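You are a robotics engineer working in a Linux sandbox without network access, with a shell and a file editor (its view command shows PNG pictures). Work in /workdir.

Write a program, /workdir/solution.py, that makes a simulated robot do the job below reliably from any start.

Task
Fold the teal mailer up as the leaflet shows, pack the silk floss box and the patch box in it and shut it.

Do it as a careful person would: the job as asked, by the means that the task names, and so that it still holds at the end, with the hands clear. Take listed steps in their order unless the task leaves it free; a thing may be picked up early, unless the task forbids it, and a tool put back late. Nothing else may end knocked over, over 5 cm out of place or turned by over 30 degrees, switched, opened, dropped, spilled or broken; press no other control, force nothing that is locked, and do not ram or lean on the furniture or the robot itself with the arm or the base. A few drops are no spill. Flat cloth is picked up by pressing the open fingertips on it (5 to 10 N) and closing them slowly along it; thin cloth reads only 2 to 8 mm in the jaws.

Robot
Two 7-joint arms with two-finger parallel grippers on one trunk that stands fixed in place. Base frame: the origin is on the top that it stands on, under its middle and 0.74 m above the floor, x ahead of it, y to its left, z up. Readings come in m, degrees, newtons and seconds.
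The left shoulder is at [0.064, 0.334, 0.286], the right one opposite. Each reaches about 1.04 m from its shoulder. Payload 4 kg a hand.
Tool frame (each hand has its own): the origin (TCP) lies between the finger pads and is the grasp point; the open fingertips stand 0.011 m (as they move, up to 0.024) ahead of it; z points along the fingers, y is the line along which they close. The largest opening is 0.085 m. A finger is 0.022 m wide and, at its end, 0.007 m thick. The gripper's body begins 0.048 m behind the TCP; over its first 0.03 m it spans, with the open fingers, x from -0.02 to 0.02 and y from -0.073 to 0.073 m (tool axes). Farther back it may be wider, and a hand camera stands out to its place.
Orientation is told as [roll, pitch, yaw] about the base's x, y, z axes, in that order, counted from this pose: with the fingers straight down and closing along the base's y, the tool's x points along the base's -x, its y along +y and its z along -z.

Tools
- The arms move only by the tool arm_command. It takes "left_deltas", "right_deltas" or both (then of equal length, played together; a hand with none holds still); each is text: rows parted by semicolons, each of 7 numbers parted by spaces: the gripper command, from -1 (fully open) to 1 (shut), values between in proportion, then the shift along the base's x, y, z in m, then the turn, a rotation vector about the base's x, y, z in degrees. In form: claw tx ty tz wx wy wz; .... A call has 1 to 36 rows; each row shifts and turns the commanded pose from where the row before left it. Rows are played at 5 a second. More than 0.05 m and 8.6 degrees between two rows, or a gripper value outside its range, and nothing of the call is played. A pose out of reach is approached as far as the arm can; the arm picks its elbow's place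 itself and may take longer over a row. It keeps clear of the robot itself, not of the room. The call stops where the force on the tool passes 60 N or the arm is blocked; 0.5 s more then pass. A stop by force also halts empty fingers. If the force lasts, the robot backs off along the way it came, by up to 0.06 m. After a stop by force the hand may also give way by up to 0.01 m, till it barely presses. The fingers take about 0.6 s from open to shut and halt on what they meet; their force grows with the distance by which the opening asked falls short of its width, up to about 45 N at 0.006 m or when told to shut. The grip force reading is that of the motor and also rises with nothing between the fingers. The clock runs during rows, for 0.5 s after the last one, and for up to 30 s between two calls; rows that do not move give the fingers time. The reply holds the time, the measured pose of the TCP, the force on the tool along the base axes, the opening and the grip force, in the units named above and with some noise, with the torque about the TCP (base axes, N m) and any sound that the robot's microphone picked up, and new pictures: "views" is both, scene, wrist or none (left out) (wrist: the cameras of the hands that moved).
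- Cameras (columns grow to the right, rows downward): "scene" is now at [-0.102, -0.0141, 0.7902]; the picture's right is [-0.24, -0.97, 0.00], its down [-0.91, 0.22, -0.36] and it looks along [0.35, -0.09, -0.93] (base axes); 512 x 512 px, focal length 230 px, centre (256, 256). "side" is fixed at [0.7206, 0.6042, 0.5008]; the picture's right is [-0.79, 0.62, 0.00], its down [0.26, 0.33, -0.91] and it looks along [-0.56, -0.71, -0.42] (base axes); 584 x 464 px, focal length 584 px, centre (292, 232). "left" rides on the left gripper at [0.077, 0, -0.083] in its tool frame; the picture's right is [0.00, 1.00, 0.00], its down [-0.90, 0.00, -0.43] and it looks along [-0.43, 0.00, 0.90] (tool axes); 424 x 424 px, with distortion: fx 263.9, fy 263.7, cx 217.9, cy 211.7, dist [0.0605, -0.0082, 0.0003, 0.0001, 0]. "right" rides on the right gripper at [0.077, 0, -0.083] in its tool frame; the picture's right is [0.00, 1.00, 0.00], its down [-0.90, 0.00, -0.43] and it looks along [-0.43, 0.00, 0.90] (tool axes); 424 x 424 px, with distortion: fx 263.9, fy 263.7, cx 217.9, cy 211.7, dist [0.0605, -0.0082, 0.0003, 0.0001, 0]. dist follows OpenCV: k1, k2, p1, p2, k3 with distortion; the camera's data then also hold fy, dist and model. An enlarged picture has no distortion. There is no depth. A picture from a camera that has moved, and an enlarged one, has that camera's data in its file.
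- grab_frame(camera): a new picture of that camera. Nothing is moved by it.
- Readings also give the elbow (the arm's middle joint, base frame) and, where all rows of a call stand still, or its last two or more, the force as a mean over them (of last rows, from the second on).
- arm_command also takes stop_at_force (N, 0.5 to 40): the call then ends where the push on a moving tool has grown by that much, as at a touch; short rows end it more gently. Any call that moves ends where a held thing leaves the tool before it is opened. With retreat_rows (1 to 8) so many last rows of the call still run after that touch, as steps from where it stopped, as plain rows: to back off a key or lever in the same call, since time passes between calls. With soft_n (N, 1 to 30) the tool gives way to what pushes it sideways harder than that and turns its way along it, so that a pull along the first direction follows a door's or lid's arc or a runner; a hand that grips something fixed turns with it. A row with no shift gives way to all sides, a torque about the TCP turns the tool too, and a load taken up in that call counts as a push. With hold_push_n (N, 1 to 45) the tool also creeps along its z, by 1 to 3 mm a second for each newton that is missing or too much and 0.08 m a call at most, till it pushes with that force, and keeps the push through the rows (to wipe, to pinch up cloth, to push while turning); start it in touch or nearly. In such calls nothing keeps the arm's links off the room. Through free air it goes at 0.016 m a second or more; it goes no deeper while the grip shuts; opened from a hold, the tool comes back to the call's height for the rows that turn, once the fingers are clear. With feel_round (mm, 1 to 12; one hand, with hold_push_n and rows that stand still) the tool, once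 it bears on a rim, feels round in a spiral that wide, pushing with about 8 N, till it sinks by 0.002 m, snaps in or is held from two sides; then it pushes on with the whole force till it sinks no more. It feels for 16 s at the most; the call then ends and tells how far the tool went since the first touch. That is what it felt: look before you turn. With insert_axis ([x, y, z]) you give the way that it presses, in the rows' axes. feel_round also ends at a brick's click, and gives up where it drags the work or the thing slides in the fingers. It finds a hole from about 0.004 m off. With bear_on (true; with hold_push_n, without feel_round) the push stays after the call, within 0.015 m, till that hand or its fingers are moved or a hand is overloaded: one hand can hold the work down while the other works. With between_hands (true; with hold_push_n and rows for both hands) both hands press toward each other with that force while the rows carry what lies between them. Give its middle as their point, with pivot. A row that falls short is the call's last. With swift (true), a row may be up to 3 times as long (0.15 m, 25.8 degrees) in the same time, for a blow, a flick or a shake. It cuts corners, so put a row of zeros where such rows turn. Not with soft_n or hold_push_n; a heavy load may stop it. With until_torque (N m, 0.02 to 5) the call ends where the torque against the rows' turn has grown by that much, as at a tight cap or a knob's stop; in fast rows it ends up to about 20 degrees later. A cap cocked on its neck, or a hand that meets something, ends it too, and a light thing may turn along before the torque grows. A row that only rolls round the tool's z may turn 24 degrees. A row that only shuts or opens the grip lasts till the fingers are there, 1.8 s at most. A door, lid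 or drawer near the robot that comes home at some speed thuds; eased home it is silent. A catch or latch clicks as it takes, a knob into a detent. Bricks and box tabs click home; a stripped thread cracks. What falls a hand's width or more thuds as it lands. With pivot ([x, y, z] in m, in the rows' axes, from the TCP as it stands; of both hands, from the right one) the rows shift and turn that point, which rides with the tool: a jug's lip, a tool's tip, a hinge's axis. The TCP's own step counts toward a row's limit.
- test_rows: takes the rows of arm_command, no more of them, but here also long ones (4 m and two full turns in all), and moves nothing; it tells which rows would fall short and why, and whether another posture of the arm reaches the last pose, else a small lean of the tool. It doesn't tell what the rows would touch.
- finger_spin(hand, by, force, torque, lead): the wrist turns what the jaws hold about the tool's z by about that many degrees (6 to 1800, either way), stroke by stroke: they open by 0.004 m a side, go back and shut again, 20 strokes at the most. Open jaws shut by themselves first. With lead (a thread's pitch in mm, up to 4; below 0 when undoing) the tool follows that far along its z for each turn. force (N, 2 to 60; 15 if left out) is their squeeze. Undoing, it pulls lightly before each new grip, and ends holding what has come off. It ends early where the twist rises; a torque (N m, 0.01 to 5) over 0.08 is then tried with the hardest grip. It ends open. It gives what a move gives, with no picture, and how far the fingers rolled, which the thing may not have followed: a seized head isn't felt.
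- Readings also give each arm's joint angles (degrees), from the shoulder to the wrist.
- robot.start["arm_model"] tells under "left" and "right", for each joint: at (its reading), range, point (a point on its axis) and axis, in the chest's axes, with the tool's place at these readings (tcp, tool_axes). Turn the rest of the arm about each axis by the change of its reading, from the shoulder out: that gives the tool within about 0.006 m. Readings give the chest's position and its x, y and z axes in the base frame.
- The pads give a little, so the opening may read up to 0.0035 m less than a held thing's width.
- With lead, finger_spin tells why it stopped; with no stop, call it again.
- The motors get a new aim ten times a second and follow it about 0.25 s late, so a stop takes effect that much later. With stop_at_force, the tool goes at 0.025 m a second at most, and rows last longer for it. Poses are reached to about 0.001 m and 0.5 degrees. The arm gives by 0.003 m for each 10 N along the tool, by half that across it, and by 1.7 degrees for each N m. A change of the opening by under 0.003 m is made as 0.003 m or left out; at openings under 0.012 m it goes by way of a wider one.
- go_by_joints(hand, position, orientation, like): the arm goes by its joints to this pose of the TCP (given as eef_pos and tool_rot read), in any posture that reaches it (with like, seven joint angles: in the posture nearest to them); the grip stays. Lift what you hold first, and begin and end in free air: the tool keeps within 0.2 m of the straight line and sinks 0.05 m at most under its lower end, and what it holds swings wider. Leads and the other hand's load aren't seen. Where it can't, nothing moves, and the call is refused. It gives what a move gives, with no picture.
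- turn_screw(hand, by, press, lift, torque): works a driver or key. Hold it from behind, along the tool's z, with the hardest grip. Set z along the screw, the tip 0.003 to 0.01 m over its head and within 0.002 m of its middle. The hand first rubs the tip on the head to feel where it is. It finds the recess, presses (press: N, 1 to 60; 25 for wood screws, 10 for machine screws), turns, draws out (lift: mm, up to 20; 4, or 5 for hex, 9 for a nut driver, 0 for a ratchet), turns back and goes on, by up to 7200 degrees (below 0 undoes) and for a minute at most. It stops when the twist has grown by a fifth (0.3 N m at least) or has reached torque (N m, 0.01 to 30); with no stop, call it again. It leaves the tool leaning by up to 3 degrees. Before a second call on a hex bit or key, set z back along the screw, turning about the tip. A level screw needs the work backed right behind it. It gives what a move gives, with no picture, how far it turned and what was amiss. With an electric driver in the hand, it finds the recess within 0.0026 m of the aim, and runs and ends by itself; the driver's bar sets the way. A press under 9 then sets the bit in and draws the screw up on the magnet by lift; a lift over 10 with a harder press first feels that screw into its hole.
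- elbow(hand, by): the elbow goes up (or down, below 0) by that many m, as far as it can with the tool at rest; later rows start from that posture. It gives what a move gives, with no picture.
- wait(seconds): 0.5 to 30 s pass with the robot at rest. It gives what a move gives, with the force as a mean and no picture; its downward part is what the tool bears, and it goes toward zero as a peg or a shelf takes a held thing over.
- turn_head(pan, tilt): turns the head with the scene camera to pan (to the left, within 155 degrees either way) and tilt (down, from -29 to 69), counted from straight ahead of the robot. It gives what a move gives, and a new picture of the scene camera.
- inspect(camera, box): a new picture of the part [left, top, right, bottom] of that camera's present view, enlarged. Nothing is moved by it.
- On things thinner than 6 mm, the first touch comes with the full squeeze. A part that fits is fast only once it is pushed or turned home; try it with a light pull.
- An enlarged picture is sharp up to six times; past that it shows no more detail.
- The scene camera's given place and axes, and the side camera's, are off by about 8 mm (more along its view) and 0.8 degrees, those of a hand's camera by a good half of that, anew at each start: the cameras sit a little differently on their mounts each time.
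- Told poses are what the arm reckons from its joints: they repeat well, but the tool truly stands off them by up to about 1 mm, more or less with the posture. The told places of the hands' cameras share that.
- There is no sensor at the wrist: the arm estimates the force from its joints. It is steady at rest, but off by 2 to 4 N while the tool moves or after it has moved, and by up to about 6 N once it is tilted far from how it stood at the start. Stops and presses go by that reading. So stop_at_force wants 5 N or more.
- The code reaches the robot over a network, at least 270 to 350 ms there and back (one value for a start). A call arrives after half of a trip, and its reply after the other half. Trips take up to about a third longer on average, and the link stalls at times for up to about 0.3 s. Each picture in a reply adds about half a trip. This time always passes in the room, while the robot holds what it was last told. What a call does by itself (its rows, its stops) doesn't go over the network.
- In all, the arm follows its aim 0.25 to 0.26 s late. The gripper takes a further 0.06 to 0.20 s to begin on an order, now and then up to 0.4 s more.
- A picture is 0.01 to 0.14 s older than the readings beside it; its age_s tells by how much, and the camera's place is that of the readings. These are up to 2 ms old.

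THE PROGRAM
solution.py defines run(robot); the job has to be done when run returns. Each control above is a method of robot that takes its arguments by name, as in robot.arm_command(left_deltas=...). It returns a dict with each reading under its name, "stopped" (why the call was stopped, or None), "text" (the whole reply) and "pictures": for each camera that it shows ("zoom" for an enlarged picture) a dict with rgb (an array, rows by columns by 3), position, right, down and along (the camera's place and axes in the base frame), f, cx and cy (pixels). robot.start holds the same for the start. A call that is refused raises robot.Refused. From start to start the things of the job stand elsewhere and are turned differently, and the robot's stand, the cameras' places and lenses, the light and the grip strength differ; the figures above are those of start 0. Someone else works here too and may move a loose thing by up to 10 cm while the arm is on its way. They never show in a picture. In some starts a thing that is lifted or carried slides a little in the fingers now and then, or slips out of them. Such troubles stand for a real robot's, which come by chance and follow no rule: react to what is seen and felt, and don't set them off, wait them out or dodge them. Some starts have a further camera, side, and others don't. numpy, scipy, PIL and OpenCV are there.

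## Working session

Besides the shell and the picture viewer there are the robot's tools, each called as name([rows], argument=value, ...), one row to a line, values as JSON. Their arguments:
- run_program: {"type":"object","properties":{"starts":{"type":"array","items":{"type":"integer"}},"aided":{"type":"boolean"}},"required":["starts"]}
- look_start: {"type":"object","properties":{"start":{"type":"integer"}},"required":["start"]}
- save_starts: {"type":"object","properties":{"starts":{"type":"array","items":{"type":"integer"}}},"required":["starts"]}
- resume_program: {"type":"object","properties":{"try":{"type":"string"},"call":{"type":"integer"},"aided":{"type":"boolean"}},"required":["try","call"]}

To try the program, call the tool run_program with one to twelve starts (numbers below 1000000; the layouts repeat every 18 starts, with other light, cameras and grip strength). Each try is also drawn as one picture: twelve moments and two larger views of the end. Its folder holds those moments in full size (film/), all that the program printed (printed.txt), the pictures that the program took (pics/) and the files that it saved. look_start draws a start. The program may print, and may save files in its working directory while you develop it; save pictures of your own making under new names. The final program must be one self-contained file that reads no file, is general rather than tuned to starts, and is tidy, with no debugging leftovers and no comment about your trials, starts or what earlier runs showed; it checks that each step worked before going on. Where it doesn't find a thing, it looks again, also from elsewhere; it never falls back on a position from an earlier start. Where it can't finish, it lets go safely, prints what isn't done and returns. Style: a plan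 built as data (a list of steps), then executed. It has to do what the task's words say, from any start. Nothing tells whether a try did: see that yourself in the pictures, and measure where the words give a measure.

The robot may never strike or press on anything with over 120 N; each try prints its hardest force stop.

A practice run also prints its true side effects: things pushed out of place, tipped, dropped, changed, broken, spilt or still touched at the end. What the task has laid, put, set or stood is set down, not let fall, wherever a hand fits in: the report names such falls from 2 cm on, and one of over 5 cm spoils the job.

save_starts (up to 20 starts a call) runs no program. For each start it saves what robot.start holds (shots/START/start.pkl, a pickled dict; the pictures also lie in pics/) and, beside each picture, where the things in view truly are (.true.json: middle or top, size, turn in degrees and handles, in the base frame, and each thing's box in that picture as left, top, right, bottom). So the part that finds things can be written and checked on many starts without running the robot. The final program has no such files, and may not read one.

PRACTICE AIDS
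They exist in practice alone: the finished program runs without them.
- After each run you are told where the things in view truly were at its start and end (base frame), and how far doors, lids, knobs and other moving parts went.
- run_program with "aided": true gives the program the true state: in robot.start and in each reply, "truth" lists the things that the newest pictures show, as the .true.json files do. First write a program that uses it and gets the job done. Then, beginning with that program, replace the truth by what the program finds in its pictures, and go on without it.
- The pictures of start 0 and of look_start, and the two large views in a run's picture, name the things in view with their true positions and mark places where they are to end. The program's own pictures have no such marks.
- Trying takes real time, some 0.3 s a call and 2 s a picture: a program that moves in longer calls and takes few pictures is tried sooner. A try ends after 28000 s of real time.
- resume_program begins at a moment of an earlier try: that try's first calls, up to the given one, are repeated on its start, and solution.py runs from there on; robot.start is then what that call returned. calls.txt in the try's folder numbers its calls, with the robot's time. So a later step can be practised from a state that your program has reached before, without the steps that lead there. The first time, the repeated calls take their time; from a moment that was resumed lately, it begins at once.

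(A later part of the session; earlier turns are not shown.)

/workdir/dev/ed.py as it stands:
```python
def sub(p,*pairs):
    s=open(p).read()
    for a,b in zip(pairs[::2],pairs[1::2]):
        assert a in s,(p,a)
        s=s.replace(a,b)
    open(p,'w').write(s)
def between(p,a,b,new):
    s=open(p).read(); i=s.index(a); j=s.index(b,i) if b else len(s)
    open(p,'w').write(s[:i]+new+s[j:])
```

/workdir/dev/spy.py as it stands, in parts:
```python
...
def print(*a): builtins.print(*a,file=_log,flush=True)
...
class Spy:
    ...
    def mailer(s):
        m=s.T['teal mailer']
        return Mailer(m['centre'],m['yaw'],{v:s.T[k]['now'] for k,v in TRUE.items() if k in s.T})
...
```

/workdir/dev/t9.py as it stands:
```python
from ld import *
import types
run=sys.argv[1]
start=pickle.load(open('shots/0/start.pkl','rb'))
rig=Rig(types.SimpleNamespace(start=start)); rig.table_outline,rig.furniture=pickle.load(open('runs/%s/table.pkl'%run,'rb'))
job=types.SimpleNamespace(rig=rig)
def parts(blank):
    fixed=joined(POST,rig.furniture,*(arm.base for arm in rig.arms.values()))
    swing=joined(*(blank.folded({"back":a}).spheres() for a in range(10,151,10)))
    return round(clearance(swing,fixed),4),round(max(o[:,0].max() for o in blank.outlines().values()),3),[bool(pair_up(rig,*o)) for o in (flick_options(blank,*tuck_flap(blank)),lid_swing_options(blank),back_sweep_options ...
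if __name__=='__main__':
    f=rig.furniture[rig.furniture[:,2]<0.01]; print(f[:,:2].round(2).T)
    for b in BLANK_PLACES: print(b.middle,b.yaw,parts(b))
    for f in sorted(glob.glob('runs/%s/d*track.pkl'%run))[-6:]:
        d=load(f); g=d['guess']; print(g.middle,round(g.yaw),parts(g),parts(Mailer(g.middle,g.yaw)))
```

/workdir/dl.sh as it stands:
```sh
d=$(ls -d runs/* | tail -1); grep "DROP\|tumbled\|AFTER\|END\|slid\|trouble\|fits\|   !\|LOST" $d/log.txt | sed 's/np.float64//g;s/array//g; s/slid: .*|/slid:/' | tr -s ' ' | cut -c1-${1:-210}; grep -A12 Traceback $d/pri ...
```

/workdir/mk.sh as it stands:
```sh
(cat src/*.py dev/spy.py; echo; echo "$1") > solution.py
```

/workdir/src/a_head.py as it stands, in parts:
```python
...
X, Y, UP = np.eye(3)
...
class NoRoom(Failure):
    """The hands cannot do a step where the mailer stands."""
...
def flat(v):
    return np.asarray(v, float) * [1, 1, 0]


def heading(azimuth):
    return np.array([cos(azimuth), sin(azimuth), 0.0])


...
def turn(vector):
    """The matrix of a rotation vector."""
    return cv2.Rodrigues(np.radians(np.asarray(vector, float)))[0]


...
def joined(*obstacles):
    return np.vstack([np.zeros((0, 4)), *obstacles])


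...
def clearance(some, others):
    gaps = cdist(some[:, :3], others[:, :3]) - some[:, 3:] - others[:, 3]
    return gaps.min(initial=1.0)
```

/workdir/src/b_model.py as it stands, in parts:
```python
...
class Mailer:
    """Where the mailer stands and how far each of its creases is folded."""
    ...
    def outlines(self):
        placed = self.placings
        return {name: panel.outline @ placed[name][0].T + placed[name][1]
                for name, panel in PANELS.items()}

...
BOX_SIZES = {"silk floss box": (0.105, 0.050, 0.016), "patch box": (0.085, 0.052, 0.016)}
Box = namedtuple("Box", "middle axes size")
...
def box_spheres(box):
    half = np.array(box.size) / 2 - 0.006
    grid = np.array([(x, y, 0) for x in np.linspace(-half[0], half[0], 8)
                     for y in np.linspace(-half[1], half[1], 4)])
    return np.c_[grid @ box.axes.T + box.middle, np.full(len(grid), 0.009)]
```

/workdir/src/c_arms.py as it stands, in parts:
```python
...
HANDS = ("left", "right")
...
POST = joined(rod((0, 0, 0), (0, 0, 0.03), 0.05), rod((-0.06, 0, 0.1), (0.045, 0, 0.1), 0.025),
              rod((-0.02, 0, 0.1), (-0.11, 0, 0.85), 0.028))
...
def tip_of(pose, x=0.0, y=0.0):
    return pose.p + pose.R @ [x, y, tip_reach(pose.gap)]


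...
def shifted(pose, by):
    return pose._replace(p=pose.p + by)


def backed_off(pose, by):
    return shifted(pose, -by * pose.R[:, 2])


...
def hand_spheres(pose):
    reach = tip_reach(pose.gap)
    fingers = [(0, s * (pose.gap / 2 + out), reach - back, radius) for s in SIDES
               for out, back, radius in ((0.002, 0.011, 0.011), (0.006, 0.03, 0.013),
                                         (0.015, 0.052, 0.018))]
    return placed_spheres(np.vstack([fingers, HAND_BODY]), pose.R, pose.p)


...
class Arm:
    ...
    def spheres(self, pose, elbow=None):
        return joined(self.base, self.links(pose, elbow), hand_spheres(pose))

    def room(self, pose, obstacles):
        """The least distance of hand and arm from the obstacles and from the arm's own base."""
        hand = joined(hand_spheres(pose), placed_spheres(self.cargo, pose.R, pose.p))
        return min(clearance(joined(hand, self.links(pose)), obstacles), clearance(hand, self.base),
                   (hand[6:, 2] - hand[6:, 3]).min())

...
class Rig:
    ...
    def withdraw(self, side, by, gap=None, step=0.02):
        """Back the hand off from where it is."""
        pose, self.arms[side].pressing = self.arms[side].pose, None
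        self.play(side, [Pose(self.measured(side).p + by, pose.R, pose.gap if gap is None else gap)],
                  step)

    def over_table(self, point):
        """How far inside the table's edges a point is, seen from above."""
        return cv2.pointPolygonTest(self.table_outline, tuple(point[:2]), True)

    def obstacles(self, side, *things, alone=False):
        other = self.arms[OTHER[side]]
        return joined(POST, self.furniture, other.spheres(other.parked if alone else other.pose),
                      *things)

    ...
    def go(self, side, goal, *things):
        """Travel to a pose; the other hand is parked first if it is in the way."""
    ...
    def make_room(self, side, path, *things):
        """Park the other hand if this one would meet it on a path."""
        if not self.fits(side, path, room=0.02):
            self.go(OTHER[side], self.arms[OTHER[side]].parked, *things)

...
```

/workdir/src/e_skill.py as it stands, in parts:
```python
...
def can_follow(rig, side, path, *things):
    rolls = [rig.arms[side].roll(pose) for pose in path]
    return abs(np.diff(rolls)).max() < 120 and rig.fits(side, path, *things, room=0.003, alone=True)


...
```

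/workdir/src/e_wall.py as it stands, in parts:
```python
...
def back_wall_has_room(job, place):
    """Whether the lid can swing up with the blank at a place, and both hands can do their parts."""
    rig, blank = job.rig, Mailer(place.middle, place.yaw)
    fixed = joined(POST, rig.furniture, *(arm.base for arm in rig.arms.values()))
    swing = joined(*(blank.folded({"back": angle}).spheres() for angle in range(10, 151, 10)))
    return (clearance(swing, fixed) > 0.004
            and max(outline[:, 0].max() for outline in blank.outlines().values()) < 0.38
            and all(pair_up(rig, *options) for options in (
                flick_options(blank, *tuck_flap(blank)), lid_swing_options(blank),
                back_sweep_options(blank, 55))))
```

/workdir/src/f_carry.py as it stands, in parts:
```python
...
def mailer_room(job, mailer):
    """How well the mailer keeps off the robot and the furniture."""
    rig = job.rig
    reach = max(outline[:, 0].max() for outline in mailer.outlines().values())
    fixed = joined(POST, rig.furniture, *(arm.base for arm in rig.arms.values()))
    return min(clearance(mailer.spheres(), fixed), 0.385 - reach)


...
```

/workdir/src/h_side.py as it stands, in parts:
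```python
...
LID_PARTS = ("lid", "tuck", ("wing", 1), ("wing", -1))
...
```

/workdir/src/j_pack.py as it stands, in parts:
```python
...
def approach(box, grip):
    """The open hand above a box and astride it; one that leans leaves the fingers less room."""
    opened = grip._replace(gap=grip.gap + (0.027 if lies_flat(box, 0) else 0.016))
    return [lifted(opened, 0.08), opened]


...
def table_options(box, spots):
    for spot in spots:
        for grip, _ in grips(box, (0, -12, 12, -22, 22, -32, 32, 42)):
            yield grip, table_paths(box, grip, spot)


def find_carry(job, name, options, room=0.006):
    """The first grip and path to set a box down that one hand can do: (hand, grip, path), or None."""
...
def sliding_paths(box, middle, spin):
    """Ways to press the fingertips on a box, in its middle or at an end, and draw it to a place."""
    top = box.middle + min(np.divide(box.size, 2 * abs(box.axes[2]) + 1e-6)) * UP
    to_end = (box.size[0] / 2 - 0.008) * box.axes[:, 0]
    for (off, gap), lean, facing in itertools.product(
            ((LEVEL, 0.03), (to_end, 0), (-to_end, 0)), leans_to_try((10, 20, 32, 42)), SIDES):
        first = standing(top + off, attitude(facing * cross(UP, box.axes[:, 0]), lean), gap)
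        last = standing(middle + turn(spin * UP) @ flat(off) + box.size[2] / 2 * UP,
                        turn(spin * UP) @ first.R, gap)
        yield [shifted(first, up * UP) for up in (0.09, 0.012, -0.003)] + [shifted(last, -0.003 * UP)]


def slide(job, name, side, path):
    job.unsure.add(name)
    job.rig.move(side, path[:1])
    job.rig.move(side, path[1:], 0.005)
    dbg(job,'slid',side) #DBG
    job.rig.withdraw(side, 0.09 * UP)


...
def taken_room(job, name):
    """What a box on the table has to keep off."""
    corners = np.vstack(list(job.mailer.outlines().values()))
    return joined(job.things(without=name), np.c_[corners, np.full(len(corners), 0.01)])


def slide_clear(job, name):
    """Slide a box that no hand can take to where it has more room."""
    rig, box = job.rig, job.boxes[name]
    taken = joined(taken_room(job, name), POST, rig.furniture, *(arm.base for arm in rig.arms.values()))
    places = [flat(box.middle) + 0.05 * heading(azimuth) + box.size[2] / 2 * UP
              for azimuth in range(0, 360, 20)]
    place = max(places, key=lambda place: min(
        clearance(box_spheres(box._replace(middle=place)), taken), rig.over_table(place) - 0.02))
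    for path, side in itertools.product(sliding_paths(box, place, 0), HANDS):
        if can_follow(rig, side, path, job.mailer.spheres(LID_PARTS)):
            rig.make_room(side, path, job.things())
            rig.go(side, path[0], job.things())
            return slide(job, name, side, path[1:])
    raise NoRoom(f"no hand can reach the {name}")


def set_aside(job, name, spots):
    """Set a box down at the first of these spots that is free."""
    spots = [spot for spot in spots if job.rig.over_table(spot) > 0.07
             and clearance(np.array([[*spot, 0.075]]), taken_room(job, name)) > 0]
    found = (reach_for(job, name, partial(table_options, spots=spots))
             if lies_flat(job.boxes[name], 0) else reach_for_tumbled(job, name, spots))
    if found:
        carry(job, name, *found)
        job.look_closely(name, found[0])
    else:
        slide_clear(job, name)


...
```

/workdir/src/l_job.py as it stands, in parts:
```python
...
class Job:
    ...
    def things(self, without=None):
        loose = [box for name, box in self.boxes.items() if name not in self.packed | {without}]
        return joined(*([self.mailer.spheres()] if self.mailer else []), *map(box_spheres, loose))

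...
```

```bash
cd /workdir && grep -v "ELBOW\|RAISED\|UNTW" runs/098_start48/log.txt | cut -c1-150
```

```text
left 42 90 0 0.05 left hand would fall short: row 12 (row 12: the arm would meet the robot's body; short by 0.01 m and 0.0 degre
left 55 90 0 0.05 left hand would fall short: row 12 (row 12: the arm would meet the robot's body; short by 0.009 m and 0.0 degr
left 42 -90 0 0.05 left hand would fall short: row 12 (row 12: the arm would meet the robot's body; short by 0.01 m and 0.0 degre
left 42 0 0 0.06 left hand would fall short: row 11, 12 (row 11: the arm would meet the robot's body; short by 0.005 m and 0.0 
left 42 0 0.075 None every row is in reach
left 55 0 0.075 None every row is in reach
left 68 0 nofit 37
left 68 0 nofit 37
right 42 90 0 0.05 right hand would fall short: row 12 (row 12: the arm would meet the robot's body; short by 0.01 m and 0.0 degr
right 55 90 0 0.05 right hand would fall short: row 12 (row 12: the arm would meet the robot's body; short by 0.009 m and 0.0 deg
right 42 -90 0 0.05 right hand would fall short: row 12 (row 12: the arm would meet the robot's body; short by 0.01 m and 0.0 degr
right 42 0 0 0.06 right hand would fall short: row 11, 12 (row 11: the arm would meet the robot's body; short by 0.005 m and 0.0
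right 42 0 0.075 0.05 right hand would fall short: row 12 (row 12: the arm would meet the robot's body; short by 0.004 m and 0.0 deg
right 55 0 0.075 None every row is in reach
right 68 0 nofit 34
right 68 0 nofit 32
```

```bash
cd /workdir && python3 - <<'E'
import sys; sys.path.insert(0,'dev')
from ed import *
between('src/j_pack.py','def slide_clear(','def set_aside(','''def slide_clear(job, name):
    """Slide a box that no hand can take to where it has more room."""
    rig, box = job.rig, job.boxes[name]
    taken, lid = joined(taken_room(job, name), rig.fixtures()), job.mailer.spheres(LID_PARTS)
    places = [flat(box.middle) + 0.05 * heading(azimuth) + box.size[2] / 2 * UP
              for azimuth in range(0, 360, 20)]
    place = max(places, key=lambda place: min(
        clearance(box_spheres(box._replace(middle=place)), taken), rig.over_table(place) - 0.02))
    options = [(side, path) for path in sliding_paths(box, place, 0) for side in HANDS
               if can_follow(rig, side, path, lid)]
    if not options:
        raise NoRoom(f"no hand can reach the {name}")
    side, path = max(options, key=lambda option: min(
        0.025, clearance(hand_spheres(option[1][2])[2:], joined(rig.fixtures(), lid))))
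    rig.make_room(side, path, job.things())
    rig.go(side, path[0], job.things())
    slide(job, name, side, path[1:])


''')
sub('src/c_arms.py','''    def obstacles(self, side''','''    def fixtures(self):
        return joined(POST, self.furniture, *(arm.base for arm in self.arms.values()))

    def obstacles(self, side''')
sub('src/e_wall.py','''    fixed = joined(POST, rig.furniture, *(arm.base for arm in rig.arms.values()))
''','','clearance(swing, fixed)','clearance(swing, rig.fixtures())')
sub('src/f_carry.py','''    rig = job.rig
    reach = max(outline[:, 0].max() for outline in mailer.outlines().values())
    fixed = joined(POST, rig.furniture, *(arm.base for arm in rig.arms.values()))
    return min(clearance(mailer.spheres(), fixed), 0.385 - reach)
''','''    reach = max(outline[:, 0].max() for outline in mailer.outlines().values())
    return min(clearance(mailer.spheres(), job.rig.fixtures()), 0.385 - reach)
''')
E
sh mk.sh "RANGE[1]=3"; python3 -c "import solution"
```

```text
(no output)
```

resume_program(try="runs/096_start48", call=57, aided=true)

```text
start 48: the program ran to its end; ended at 391 s after 90 calls; force stops 0; side effects: none; picture: runs/099_start48/film.png
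truly, at the start (base frame, m): teal mailer middle [0.161, -0.068, 0.002], turned -121.0 degrees; silk floss box middle [0.189, 0.223, 0.008], turned -108.0 degrees; teal mailer inside top [0.164, -0.07, 0.003], turned -121.0 degrees; patch box middle [0.171, -0.306, 0.008], turned -159.0 degrees; mailer leaflet middle [0.521, -0.097, 0.133], turned -93.0 degrees; teal mailer left lid wing middle [0.337, -0.065, 0.002], turned to 0.0 degrees (shut 90.0, open 0.0); teal mailer left back ear middle [0.276, -0.02, 0.002], turned to 0.0 degrees (shut 90.0, open 0.0); teal mailer left inner wall middle [0.25, 0.082, 0.002], turned to -0.0 degrees (shut 90.0, open 0.0); ribbon reel middle [0.59, -0.271, 0.531], turned -96.0 degrees; teal mailer left wall top middle [0.234, 0.056, 0.002], turned to -0.0 degrees (shut 90.0, open 0.0); teal mailer left outer wall middle [0.218, 0.028, 0.002], turned to -0.0 degrees (shut 90.0, open 0.0); teal mailer lid middle [0.29, -0.145, 0.002], turned to -0.0 degrees (shut 90.0, open 0.0); carded pouch middle [0.531, -0.582, 0.026], turned -87.0 degrees; teal mailer back wall middle [0.226, -0.107, 0.002], turned to -0.0 degrees (shut 90.0, open 0.0); teal mailer tuck flap middle [0.351, -0.181, 0.002], turned to -0.0 degrees (shut 90.0, open 0.0); carded pouch middle [0.531, -0.581, 0.009], turned -91.0 degrees
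truly, at the end (base frame, m): teal mailer middle [0.161, -0.068, 0.002], turned -121.0 degrees; silk floss box middle [0.176, -0.563, 0.008], turned -107.0 degrees; teal mailer inside top [0.164, -0.07, 0.003], turned -121.0 degrees; patch box middle [0.089, -0.308, 0.008], turned -165.0 degrees; teal mailer right lid wing middle [0.243, -0.224, 0.002], turned to 0.0 degrees (shut 90.0, open 0.0); teal mailer lid middle [0.29, -0.145, 0.002], turned to -0.0 degrees (shut 90.0, open 0.0); teal mailer tuck flap middle [0.351, -0.181, 0.002], turned to -0.0 degrees (shut 90.0, open 0.0); teal mailer back wall middle [0.226, -0.107, 0.002], turned to -0.0 degrees (shut 90.0, open 0.0); teal mailer right back ear middle [0.173, -0.192, 0.002], turned to 0.0 degrees (shut 90.0, open 0.0); teal mailer left inner wall middle [0.25, 0.082, 0.002], turned to -0.0 degrees (shut 90.0, open 0.0); teal mailer left wall top middle [0.234, 0.056, 0.002], turned to -0.0 degrees (shut 90.0, open 0.0); teal mailer left lid wing middle [0.337, -0.065, 0.002], turned to 0.0 degrees (shut 90.0, open 0.0); mailer leaflet middle [0.521, -0.097, 0.133], turned -93.0 degrees; teal mailer right outer wall middle [0.103, -0.164, 0.002], turned to -0.0 degrees (shut 90.0, open 0.0); teal mailer left back ear middle [0.276, -0.02, 0.002], turned to 0.0 degrees (shut 90.0, open 0.0); teal mailer left outer wall middle [0.218, 0.028, 0.002], turned to -0.0 degrees (shut 90.0, open 0.0)
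truly, parts that move: teal mailer left lid wing turns from 90 (shut) to 0 (open) degrees: 0 at the start, 0 to 0 on the way, 0 at the end; teal mailer left back ear turns from 90 (shut) to 0 (open) degrees: 0 at the start, 0 to 0 on the way, 0 at the end; teal mailer left inner wall turns from 90 (shut) to 0 (open) degrees: -0 at the start, -0 to -0 on the way, -0 at the end; teal mailer left wall top turns from 90 (shut) to 0 (open) degrees: -0 at the start, -0 to -0 on the way, -0 at the end; teal mailer left outer wall turns from 90 (shut) to 0 (open) degrees: -0 at the start, -0 to -0 on the way, -0 at the end; teal mailer lid turns from 90 (shut) to 0 (open) degrees: -0 at the start, -0 to -0 on the way, -0 at the end; teal mailer back wall turns from 90 (shut) to 0 (open) degrees: -0 at the start, -0 to -0 on the way, -0 at the end; teal mailer tuck flap turns from 90 (shut) to 0 (open) degrees: -0 at the start, -0 to -0 on the way, -0 at the end
```

```bash
cd /workdir && sed 's/np.float64//g;s/array//g' runs/099_start48/log.txt | tr -s ' ' | grep -v "ELBOW\|RAISED\|UNTW" | cut -c1-130 | sed -n '6,40p'
```

```text
[28 220s] surveyed: | [ 0.161 -0.067] -121 err [0.3 0.7] 0.2 
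== clear the patch box out of the way 28
 ! 30 ["left hand out of reach, approached as far as the arm can: row 14 (row 14: the arm would meet the robot's body; short by 0.
trouble with the step 'clear the patch box out of the way': the left hand was stopped: out of reach
[39 253s] done: | [ 0.161 -0.067] -121 err [0.4 0.8] 0.2 
== clear the patch box out of the way 39
 ! 41 ["left hand out of reach, approached as far as the arm can: row 14 (row 14: the arm would meet the robot's body; short by 0.
trouble with the step 'clear the patch box out of the way': the left hand was stopped: out of reach
[49 280s] done: | [ 0.161 -0.067] -121 err [0.3 0.9] 0.2 
== clear the patch box out of the way 49
 ! 51 ["left hand out of reach, approached as far as the arm can: row 14 (row 14: the arm would meet the robot's body; short by 0.
trouble with the step 'clear the patch box out of the way': the left hand was stopped: out of reach
[59 304s] done: | [ 0.161 -0.067] -121 err [0.4 0.9] 0.2 
== clear the patch box out of the way 59
 ! 61 ["left hand out of reach, approached as far as the arm can: row 14 (row 14: the arm would meet the robot's body; short by 0.
trouble with the step 'clear the patch box out of the way': the left hand was stopped: out of reach
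[69 330s] done: | [ 0.161 -0.067] -121 err [0.4 0.9] 0.2 
== clear the patch box out of the way 69
 ! 71 ["left hand out of reach, approached as far as the arm can: row 14 (row 14: the arm would meet the robot's body; short by 0.
trouble with the step 'clear the patch box out of the way': the left hand was stopped: out of reach
[80 362s] done: | [ 0.161 -0.067] -121 err [0.4 0.8] 0.2 
== clear the patch box out of the way 80
 ! 82 ["left hand out of reach, approached as far as the arm can: row 14 (row 14: the arm would meet the robot's body; short by 0.
trouble with the step 'clear the patch box out of the way': the left hand was stopped: out of reach
[90 389s] done: | [ 0.161 -0.067] -121 err [0.4 0.8] 0.2 
stopped: it did not work in 6 tries; not done: clear the patch box out of the way, slide the blank within reach of both hands
```

```bash
cd /workdir && python3 - <<'E'
import sys; sys.path.insert(0,'dev')
from ed import *
sub('src/j_pack.py','''        yield [shifted(first, up * UP) for up in (0.09, 0.012, -0.003)] + [shifted(last, -0.003 * UP)]
''','''        yield [backed_off(first, 0.09), shifted(first, 0.012 * UP),
               shifted(first, -0.003 * UP), shifted(last, -0.003 * UP)]
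''','''    job.rig.withdraw(side, 0.09 * UP)
''','''    job.rig.withdraw(side, -0.09 * path[-1].R[:, 2])
''','''    rig.make_room(side, path, job.things())
    rig.go(side, path[0], job.things())
    slide(''','''    print('slide',side,path[0].R[:,2].round(2),path[0].R[:,0].round(1),tip_of(path[2]),place) #DBG
    rig.make_room(side, path, job.things())
    rig.go(side, path[0], job.things())
    slide(''')
E
sh mk.sh "RANGE[1]=3"; python3 -c "import solution"
```

```text
(no output)
```

resume_program(try="runs/096_start48", call=57, aided=true)

```text
start 48: the program ran to its end; ended at 397 s after 91 calls; force stops 0; side effects: none; picture: runs/100_start48/film.png
truly, at the start (base frame, m): teal mailer middle [0.161, -0.068, 0.002], turned -121.0 degrees; silk floss box middle [0.189, 0.223, 0.008], turned -108.0 degrees; teal mailer inside top [0.164, -0.07, 0.003], turned -121.0 degrees; patch box middle [0.171, -0.306, 0.008], turned -159.0 degrees; mailer leaflet middle [0.521, -0.097, 0.133], turned -93.0 degrees; teal mailer left lid wing middle [0.337, -0.065, 0.002], turned to 0.0 degrees (shut 90.0, open 0.0); teal mailer left back ear middle [0.276, -0.02, 0.002], turned to 0.0 degrees (shut 90.0, open 0.0); teal mailer left inner wall middle [0.25, 0.082, 0.002], turned to -0.0 degrees (shut 90.0, open 0.0); ribbon reel middle [0.59, -0.271, 0.531], turned -96.0 degrees; teal mailer left wall top middle [0.234, 0.056, 0.002], turned to -0.0 degrees (shut 90.0, open 0.0); teal mailer left outer wall middle [0.218, 0.028, 0.002], turned to -0.0 degrees (shut 90.0, open 0.0); teal mailer lid middle [0.29, -0.145, 0.002], turned to -0.0 degrees (shut 90.0, open 0.0); carded pouch middle [0.531, -0.582, 0.026], turned -87.0 degrees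; teal mailer back wall middle [0.226, -0.107, 0.002], turned to -0.0 degrees (shut 90.0, open 0.0); teal mailer tuck flap middle [0.351, -0.181, 0.002], turned to -0.0 degrees (shut 90.0, open 0.0); carded pouch middle [0.531, -0.581, 0.009], turned -91.0 degrees
truly, at the end (base frame, m): teal mailer middle [0.161, -0.068, 0.002], turned -121.0 degrees; silk floss box middle [0.176, -0.563, 0.008], turned -107.0 degrees; teal mailer inside top [0.164, -0.07, 0.003], turned -121.0 degrees; patch box middle [0.089, -0.308, 0.008], turned -165.0 degrees; teal mailer right lid wing middle [0.243, -0.224, 0.002], turned to 0.0 degrees (shut 90.0, open 0.0); teal mailer lid middle [0.29, -0.145, 0.002], turned to -0.0 degrees (shut 90.0, open 0.0); teal mailer tuck flap middle [0.351, -0.181, 0.002], turned to -0.0 degrees (shut 90.0, open 0.0); teal mailer back wall middle [0.226, -0.107, 0.002], turned to -0.0 degrees (shut 90.0, open 0.0); teal mailer right back ear middle [0.173, -0.192, 0.002], turned to 0.0 degrees (shut 90.0, open 0.0); teal mailer left inner wall middle [0.25, 0.082, 0.002], turned to -0.0 degrees (shut 90.0, open 0.0); teal mailer left wall top middle [0.234, 0.056, 0.002], turned to -0.0 degrees (shut 90.0, open 0.0); teal mailer left lid wing middle [0.337, -0.065, 0.002], turned to 0.0 degrees (shut 90.0, open 0.0); mailer leaflet middle [0.521, -0.097, 0.133], turned -93.0 degrees; teal mailer right outer wall middle [0.103, -0.164, 0.002], turned to -0.0 degrees (shut 90.0, open 0.0); teal mailer left outer wall middle [0.218, 0.028, 0.002], turned to -0.0 degrees (shut 90.0, open 0.0); teal mailer left back ear middle [0.276, -0.02, 0.002], turned to 0.0 degrees (shut 90.0, open 0.0)
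truly, parts that move: teal mailer left lid wing turns from 90 (shut) to 0 (open) degrees: 0 at the start, 0 to 0 on the way, 0 at the end; teal mailer left back ear turns from 90 (shut) to 0 (open) degrees: 0 at the start, 0 to 0 on the way, 0 at the end; teal mailer left inner wall turns from 90 (shut) to 0 (open) degrees: -0 at the start, -0 to -0 on the way, -0 at the end; teal mailer left wall top turns from 90 (shut) to 0 (open) degrees: -0 at the start, -0 to -0 on the way, -0 at the end; teal mailer left outer wall turns from 90 (shut) to 0 (open) degrees: -0 at the start, -0 to -0 on the way, -0 at the end; teal mailer lid turns from 90 (shut) to 0 (open) degrees: -0 at the start, -0 to -0 on the way, -0 at the end; teal mailer back wall turns from 90 (shut) to 0 (open) degrees: -0 at the start, -0 to -0 on the way, -0 at the end; teal mailer tuck flap turns from 90 (shut) to 0 (open) degrees: -0 at the start, -0 to -0 on the way, -0 at the end
```

```bash
cd /workdir && sed 's/np.float64//g;s/array//g' runs/100_start48/log.txt | tr -s ' ' | grep -v "ELBOW\|RAISED\|UNTW\|^==" | cut -c1-130 | sed -n '6,30p'
```

```text
[28 222s] surveyed: | [ 0.161 -0.067] -121 err [0.3 0.8] 0.2 
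 ! 30 ["left hand out of reach, approached as far as the arm can: row 14 (row 14: the arm would meet the robot's body; short by 0.
trouble with the step 'clear the patch box out of the way': the left hand was stopped: out of reach
[39 253s] done: | [ 0.161 -0.067] -121 err [0.5 1. ] 0.2 
 ! 41 ["left hand out of reach, approached as far as the arm can: row 14 (row 14: the arm would meet the robot's body; short by 0.
trouble with the step 'clear the patch box out of the way': the left hand was stopped: out of reach
[49 279s] done: | [ 0.161 -0.067] -121 err [0.5 1. ] 0.2 
 ! 51 ["left hand out of reach, approached as far as the arm can: row 14 (row 14: the arm would meet the robot's body; short by 0.
trouble with the step 'clear the patch box out of the way': the left hand was stopped: out of reach
[60 311s] done: | [ 0.161 -0.067] -121 err [0.5 1.1] 0.2 
 ! 62 ["left hand out of reach, approached as far as the arm can: row 14 (row 14: the arm would meet the robot's body; short by 0.
trouble with the step 'clear the patch box out of the way': the left hand was stopped: out of reach
[70 339s] done: | [ 0.162 -0.067] -121 err [0.5 1. ] 0.2 
 ! 72 ["left hand out of reach, approached as far as the arm can: row 14 (row 14: the arm would meet the robot's body; short by 0.
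trouble with the step 'clear the patch box out of the way': the left hand was stopped: out of reach
[81 367s] done: | [ 0.161 -0.067] -121 err [0.4 1.1] 0.2 
 ! 83 ["left hand out of reach, approached as far as the arm can: row 14 (row 14: the arm would meet the robot's body; short by 0.
trouble with the step 'clear the patch box out of the way': the left hand was stopped: out of reach
[91 396s] done: | [ 0.161 -0.067] -121 err [0.5 0.7] 0.2 
stopped: it did not work in 6 tries; not done: clear the patch box out of the way, slide the blank within reach of both hands
```

```bash
cd /workdir && cat > dev/t14.py <<'E'
from t9 import *
S.print=lambda *a:None
box=Box(np.array([0.092,-0.313,0.008]),turn(25*UP),BOX_SIZES['patch box'])
m=Mailer([0.161,-0.067,0],-121)
job.mailer=m; job.boxes={'p':box}; job.things=lambda without=None: m.spheres()
side,grip,path=find_carry(job,'p',table_options(box,[np.array([0.18,0.56,0]),np.array([0.18,-0.48,0])]))
for p in approach(box,grip):
    h=hand_spheres(p); print(side,p.R[:,2].round(2),p.R[:,0].round(1),p.p,'\n',np.array([clearance(h[i:i+1],rig.arms['right'].base) for i in range(len(h))]).round(3))
    print('to parked right arm',clearance(rig.arms[side].spheres(p),rig.arms['right'].spheres(rig.arms['right'].parked)), 'watching',clearance(rig.arms[side].spheres(p),rig.arms['right'].spheres(rig.arms['right'].watching)))
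E
python3 dev/t14.py 097_start48; sed -n '29,33p' runs/100_start48/calls.txt; grep -m1 "out of reach" runs/100_start48/log.txt; sed -n '7,10p' runs/100_start48/log.txt | cut -c1-200
```

```text
left [-0.48 -0.22 -0.85] [ 0.8  0.4 -0.5] [ 0.1151 -0.3022  0.1084] 
 [0.01  0.018 0.028 0.012 0.02  0.03  0.016 0.033 0.053 0.077 0.105 0.13  0.101 0.099 0.124 0.124 0.008 0.038 0.039 0.043 0.044 0.024 0.026]
to parked right arm 0.008461850725448382 watching -0.06669940222003748
left [-0.48 -0.22 -0.85] [ 0.8  0.4 -0.5] [ 0.1151 -0.3022  0.0284] 
 [0.009 0.019 0.028 0.011 0.021 0.03  0.017 0.032 0.053 0.077 0.101 0.114 0.101 0.1   0.124 0.124 0.008 0.038 0.039 0.042 0.044 0.025 0.026]
to parked right arm 0.008064123215062967 watching -0.04959545808278213
29 77.5 s inspect
30 85.2 s arm_command
31 90.8 s arm_command
32 91.2 s inspect
33 93.4 s arm_command
   ! 30 ["left hand out of reach, approached as far as the arm can: row 14 (row 14: the arm would meet the robot's body; short by 0.025 m and 1.0 degrees)"]
cal 7 err [0.3 0.8] 0.2  [ 0.1  -2.4  -4.1   0.36  0.14 -0.11] [ 3.5  -1.8  -7.8  -0.45 -0.26  0.  ] [-0.6   2.4  -5.2   0.04  0.03  0.4 ]
   fits silk floss box [(array([ 0.176, -0.561,  0.008]), np.float64(1.0), np.float64(0.81))]
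   box 1 s 3 (array([ 0.176, -0.561,  0.008]), (array([-0.3,  2.4,  0. ]), np.float64(-3.0), 0))
   fits patch box [(array([ 0.094, -0.315,  0.008]), np.float64(1.0), np.float64(0.81))]
```

```bash
cd /workdir; ls; wc -l src/*.py; cat mk.sh; cat src/j_pack.py
```

```text
dev
dl.sh
dt.sh
last.sh
lg.sh
log.txt
mk.sh
mkx.sh
old
pics
runs
shots
show.py
sm.sh
solution.py
src
start0
v
   100 src/a_head.py
   152 src/b_model.py
   403 src/c_arms.py
    63 src/d_eyes.py
    94 src/d_fit.py
   162 src/d_sight.py
   118 src/d_things.py
   133 src/e_push.py
   168 src/e_skill.py
    76 src/e_wall.py
    95 src/f_carry.py
    74 src/g_front.py
    88 src/h_side.py
    65 src/i_lid.py
   281 src/j_pack.py
    47 src/k_shut.py
   136 src/l_job.py
   109 src/m_plan.py
  2364 total
(cat src/*.py dev/spy.py; echo; echo "$1") > solution.py
# ---------------------------------------------------------------- the two boxes

GRIP_HEIGHT = 0.005         # of the fingertips over the underside of a box that they hold
WORK_WIDTH = 0.31           # the folding takes up the table so far to either side


def grips(box, leans):
    """Ways to take a box by its sides, near one end: the pose, and the way to that end."""
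    length, width, height = box.size
    for lean, end, facing in itertools.product(leans, SIDES, SIDES):
        along = end * box.axes[:, 0]
        spot = box.middle + (0.5 * length - 0.028) * along + (GRIP_HEIGHT - height / 2) * UP
        yield standing(spot, attitude(facing * along, lean * along), width), along


def tumbled_grips(box):
    """Ways to take a box that leans, across its width or its thickness, from fairly straight above."""
    half = np.array(box.size) / 2
    for axis, facing, slant, along in itertools.product(
            (1, 2), SIDES, (0, 15, -15, 30, -30), np.linspace(-1, 1, 5) * (half[0] - 0.014)):
        closing = facing * box.axes[:, axis]
        pointing = turn(slant * closing) @ unit(closing[2] * closing - UP)
        entry, way_out = np.sort((np.outer(SIDES, half) - along * X) / (pointing @ box.axes + 1e-9), 0)
        depth = min(entry.max() + 0.025, way_out.min() - 0.002)
        if pointing[2] < -0.7:
            yield tip_at(box.middle + along * box.axes[:, 0] + depth * pointing,
                         np.c_[cross(closing, pointing), closing, pointing], box.size[axis])


def lifted(pose, by):
    """The pose so much higher, reached along the faces that the fingers hold."""
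    return shifted(pose, by * unit(UP - pose.R[2, 1] * pose.R[:, 1]))


def approach(box, grip):
    """The open hand above a box and astride it; one that leans leaves the fingers less room."""
    opened = grip._replace(gap=grip.gap + (0.027 if lies_flat(box, 0) else 0.016))
    return [lifted(opened, 0.08), opened]


def carried(pose, box, place):
    """The pose in which a hand that took a box in this pose has it at a place."""
    spin = place.axes @ box.axes.T
    return Pose(place.middle + spin @ (pose.p - box.middle), spin @ pose.R, pose.gap)


def held(box, grip, pose):
    """Where a box that was taken in the pose `grip` is with the hand in another pose."""
    spin = pose.R @ grip.R.T
    return Box(pose.p + spin @ (box.middle - grip.p), spin @ box.axes, box.size)


def packing_path(mailer, box, grip, along, way, support):
    """Lower a box into the mailer as far as the walls let the fingers in.

    It is tipped so that its free end comes down on the support, at that height."""
    length, width, height = box.size
    level = turn((azimuth_of(way * mailer.x) - azimuth_of(along)) * UP)
    for tilt in range(15):
        axes = turn(cross(way * mailer.x, UP) * tilt) @ level @ box.axes
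        rise = support + 0.001 + length / 2 * sin(tilt) + height / 2 * cos(tilt)
        pose = carried(grip, box, box._replace(middle=mailer.at(0, 0.0005, rise), axes=axes))
        fingers = tip_of(pose) + finger_points(pose.R, width + 0.008) - mailer.middle
        short = RIM_Z - fingers[abs(fingers @ mailer.y) > HALF_WIDTH - 0.002, 2].min()
        if short <= 0:
            break
    return [shifted(pose, (max(short, 0) + up) * UP - ahead * mailer.y)
            for up, ahead in ((0.17, 0.012), (0.08, 0.014), (0.045, 0.005), (0, 0))]


def packing_options(mailer, box, support):
    for grip, along in grips(box, (12, 0, -12)):
        yield grip, (packing_path(mailer, box, grip, along, way, support) for way in SIDES)


def table_paths(box, grip, spot):
    """Ways to lay a held box on a spot, as flat as the hand can lean."""
    wrist, face = -grip.R[:, 2], box.axes[:, 2]
    face = face * (1 if face @ wrist > 0 else -1)
    upward = turn(unit(cross(face, wrist)) * max(0, angle_between(face, wrist) - 42)) @ face
    level = turn(unit(cross(upward, UP)) * angle_between(upward, UP)) @ box.axes
    for spin in (0, 45, -45, 90, -90, 135, -135, 180):
        place = box._replace(middle=spot, axes=turn(spin * UP) @ level)
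        down = shifted(carried(grip, box, place), (0.0005 - box_corners(place)[:, 2].min()) * UP)
        yield [lifted(above_table(down), up) for up in (0.08, 0.02, 0)]


def table_options(box, spots):
    for spot in spots:
        for grip, _ in grips(box, (0, -12, 12, -22, 22, -32, 32, 42)):
            yield grip, table_paths(box, grip, spot)


def find_carry(job, name, options, room=0.006):
    """The first grip and path to set a box down that one hand can do: (hand, grip, path), or None."""
    rig, box = job.rig, job.boxes[name]
    others, flaps = job.things(without=name), job.mailer.spheres(LID_PARTS[1:])
    for grip, paths in options:
        sides = [side for side in HANDS
                 if rig.fits(side, approach(box, grip), others, room=room, alone=True)]
        for path, side in itertools.product(paths if sides else (), sides):
            if (rig.fits(side, path, room=0.012, alone=True)
                    and rig.fits(side, path, flaps, room=0.003, alone=True)):
                return side, grip, path
    return None


def go_over(job, name, side, grip, path):
    reach = approach(job.boxes[name], grip)
    job.rig.make_room(side, reach + path, job.things())
    job.rig.go(side, reach[0], job.things())


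def reach_for(job, name, options):
    """Bring a hand over a box, which is looked at again from there: (hand, grip, path), or None."""
    for _ in range(4):
        box = job.boxes[name]
        found = lies_flat(box, 0) and find_carry(job, name, options(box))
        if not found:
            return None
        side, grip, path = found
        go_over(job, name, *found)
        job.look_closely(name, side)
        seen = job.boxes[name]
        spin = spin_to(box, seen.axes[:, 0])
        if norm(seen.middle - box.middle) < 0.01 and abs(spin) < 8:
            job.boxes[name] = seen._replace(axes=turn(spin * UP) @ box.axes)
            return side, carried(grip, box, job.boxes[name]), path
    raise Failure(f"the {name} does not stay where it is seen")


def reach_for_tumbled(job, name, spots):
    """Bring a hand over a box that leans, for the grip that leaves the fingers most room."""
    box, others = job.boxes[name], job.things(without=name)

    def merit(grip):
        room = clearance(hand_spheres(approach(box, grip)[1]), others)
        return min(room, tip_of(grip)[2] - 0.012, 0.006) - 0.015 * grip.R[2, 2]

    found = find_carry(job, name, ((grip, table_paths(box, grip, spot))
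                                   for grip in sorted(tumbled_grips(box), key=merit, reverse=True)
                                   for spot in spots), room=-0.008)
    if found:
        print('tumbled',round(merit(found[1]),4),found[1].gap,job.mailer.local(tip_of(found[1])).round(3)) #DBG
        go_over(job, name, *found)
    return found


def carry(job, name, side, grip, path):
    """Take a box, check that it is held, and set it down at the end of a path."""
    rig, box, others = job.rig, job.boxes[name], job.things(without=name)
    print('box',name,side,grip.R[:,2].round(2),path[-1].R[:,2].round(2),tip_of(path[-1])) #DBG
    squeeze = [pose._replace(gap=grip.gap - 0.007) for pose in (grip, lifted(grip, 0.08), *path)]

    def move_holding(poses, step):
        rig.move(side, poses, step)
        if abs(rig.measured(side).gap - grip.gap + 0.001) > 0.0035:
            raise Failure(f"the {name} is not in the hand")

    job.unsure.add(name)
    rig.move(side, approach(box, grip), 0.02)
    move_holding(squeeze[:1] * 4, 0.02)
    rig.arms[side].take(box_spheres(box), grip)
    move_holding(squeeze[1:2], 0.02)
    rig.go(side, squeeze[2], others)
    slip = job.look_at_held(name, side, held(box, grip, rig.measured(side))) if lies_flat(box, 0) else 0
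    if slip is None:
        rig.go(side, squeeze[1], others)
        raise Failure(f"the {name} sits badly in the hand")
    place = held(box, grip, path[-1])
    down = [shifted(pose, -flat(slip * place.axes[:, 0])) for pose in squeeze[2:]]
    move_holding(down[1:-1], 0.02)
    rig.move(side, down[-1:], 0.008)
    dbg(job,'down',side) #DBG
    rig.arms[side].take(joined(), grip)
    loose = [pose._replace(gap=grip.gap + 0.008) for pose in reversed(down)]
    rig.move(side, loose[:1] * 2 + loose, 0.02)
    job.boxes[name] = place._replace(axes=turn(azimuth_of(place.axes[:, 0]) * UP))


def sliding_paths(box, middle, spin):
    """Ways to press the fingertips on a box, in its middle or at an end, and draw it to a place."""
    top = box.middle + min(np.divide(box.size, 2 * abs(box.axes[2]) + 1e-6)) * UP
    to_end = (box.size[0] / 2 - 0.008) * box.axes[:, 0]
    for (off, gap), lean, facing in itertools.product(
            ((LEVEL, 0.03), (to_end, 0), (-to_end, 0)), leans_to_try((10, 20, 32, 42)), SIDES):
        first = standing(top + off, attitude(facing * cross(UP, box.axes[:, 0]), lean), gap)
        last = standing(middle + turn(spin * UP) @ flat(off) + box.size[2] / 2 * UP,
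                        turn(spin * UP) @ first.R, gap)
        yield [backed_off(first, 0.09), shifted(first, 0.012 * UP),
               shifted(first, -0.003 * UP), shifted(last, -0.003 * UP)]


def slide(job, name, side, path):
    job.unsure.add(name)
    job.rig.move(side, path[:1])
    job.rig.move(side, path[1:], 0.005)
    dbg(job,'slid',side) #DBG
    job.rig.withdraw(side, -0.09 * path[-1].R[:, 2])


def centre_box(job, name):
    """Slide a box that lies in the mailer to its middle."""
    mailer, box = job.mailer, job.boxes[name]
    paths = sliding_paths(box, mailer.at(0, 0, box.middle[2]), spin_to(box, mailer.x))
    options = ((path, rim_spots(mailer, s)) for path in paths for s in SIDES)
    with holding(job, options, [mailer], mailer.spheres(LID_PARTS)) as (side, path):
        slide(job, name, side, path)


def taken_room(job, name):
    """What a box on the table has to keep off."""
    corners = np.vstack(list(job.mailer.outlines().values()))
    return joined(job.things(without=name), np.c_[corners, np.full(len(corners), 0.01)])


def slide_clear(job, name):
    """Slide a box that no hand can take to where it has more room."""
    rig, box = job.rig, job.boxes[name]
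    taken, lid = joined(taken_room(job, name), rig.fixtures()), job.mailer.spheres(LID_PARTS)
    places = [flat(box.middle) + 0.05 * heading(azimuth) + box.size[2] / 2 * UP
              for azimuth in range(0, 360, 20)]
    place = max(places, key=lambda place: min(
        clearance(box_spheres(box._replace(middle=place)), taken), rig.over_table(place) - 0.02))
    options = [(side, path) for path in sliding_paths(box, place, 0) for side in HANDS
               if can_follow(rig, side, path, lid)]
    if not options:
        raise NoRoom(f"no hand can reach the {name}")
    side, path = max(options, key=lambda option: min(
        0.025, clearance(hand_spheres(option[1][2])[2:], joined(rig.fixtures(), lid))))
    print('slide',side,path[0].R[:,2].round(2),path[0].R[:,0].round(1),tip_of(path[2]),place) #DBG
    rig.make_room(side, path, job.things())
    rig.go(side, path[0], job.things())
    slide(job, name, side, path[1:])


def set_aside(job, name, spots):
    """Set a box down at the first of these spots that is free."""
    spots = [spot for spot in spots if job.rig.over_table(spot) > 0.07
             and clearance(np.array([[*spot, 0.075]]), taken_room(job, name)) > 0]
    found = (reach_for(job, name, partial(table_options, spots=spots))
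             if lies_flat(job.boxes[name], 0) else reach_for_tumbled(job, name, spots))
    if found:
        carry(job, name, *found)
        job.look_closely(name, found[0])
    else:
        slide_clear(job, name)


def is_out_of_the_way(job, name):
    return abs(box_spheres(job.boxes[name])[:, 1]).min() > WORK_WIDTH


def clear_away(job, name):
    side = np.sign(job.boxes[name].middle[1])
    set_aside(job, name, [np.array([x, s * y, 0]) for x in (0.18, 0.25, 0.05)
                          for y in (0.56, 0.48, 0.68, 0.39, 0.78) for s in (side, -side)])


def is_snug(box, mailer, support):
    """Whether a box is in the mailer and leaves room for the lid, its wings and its tuck flap."""
    x, y, z = mailer.local(box_corners(box)).T
    return abs(x).max() < 0.063 and y.min() > -0.04 and y.max() < 0.05 and z.max() < support + 0.028


def is_packed(job, name):
    return name in job.packed


def pack(job, name):
    """Put a box in the mailer; if no upright hand can take it, it is first brought nearer."""
    mailer, box, support = job.mailer, job.boxes[name], job.fill_level()
    if mailer.surrounds(box.middle) and box_corners(box)[:, 2].max() < support + 0.028:
        centre_box(job, name)
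    elif found := reach_for(job, name, partial(packing_options, mailer, support=support)):
        carry(job, name, *found)
    else:
        y = mailer.middle[1]
        set_aside(job, name, [np.array([0.2, y - np.sign(y) * by, 0]) for by in (0.22, 0.3, -0.22)])
```

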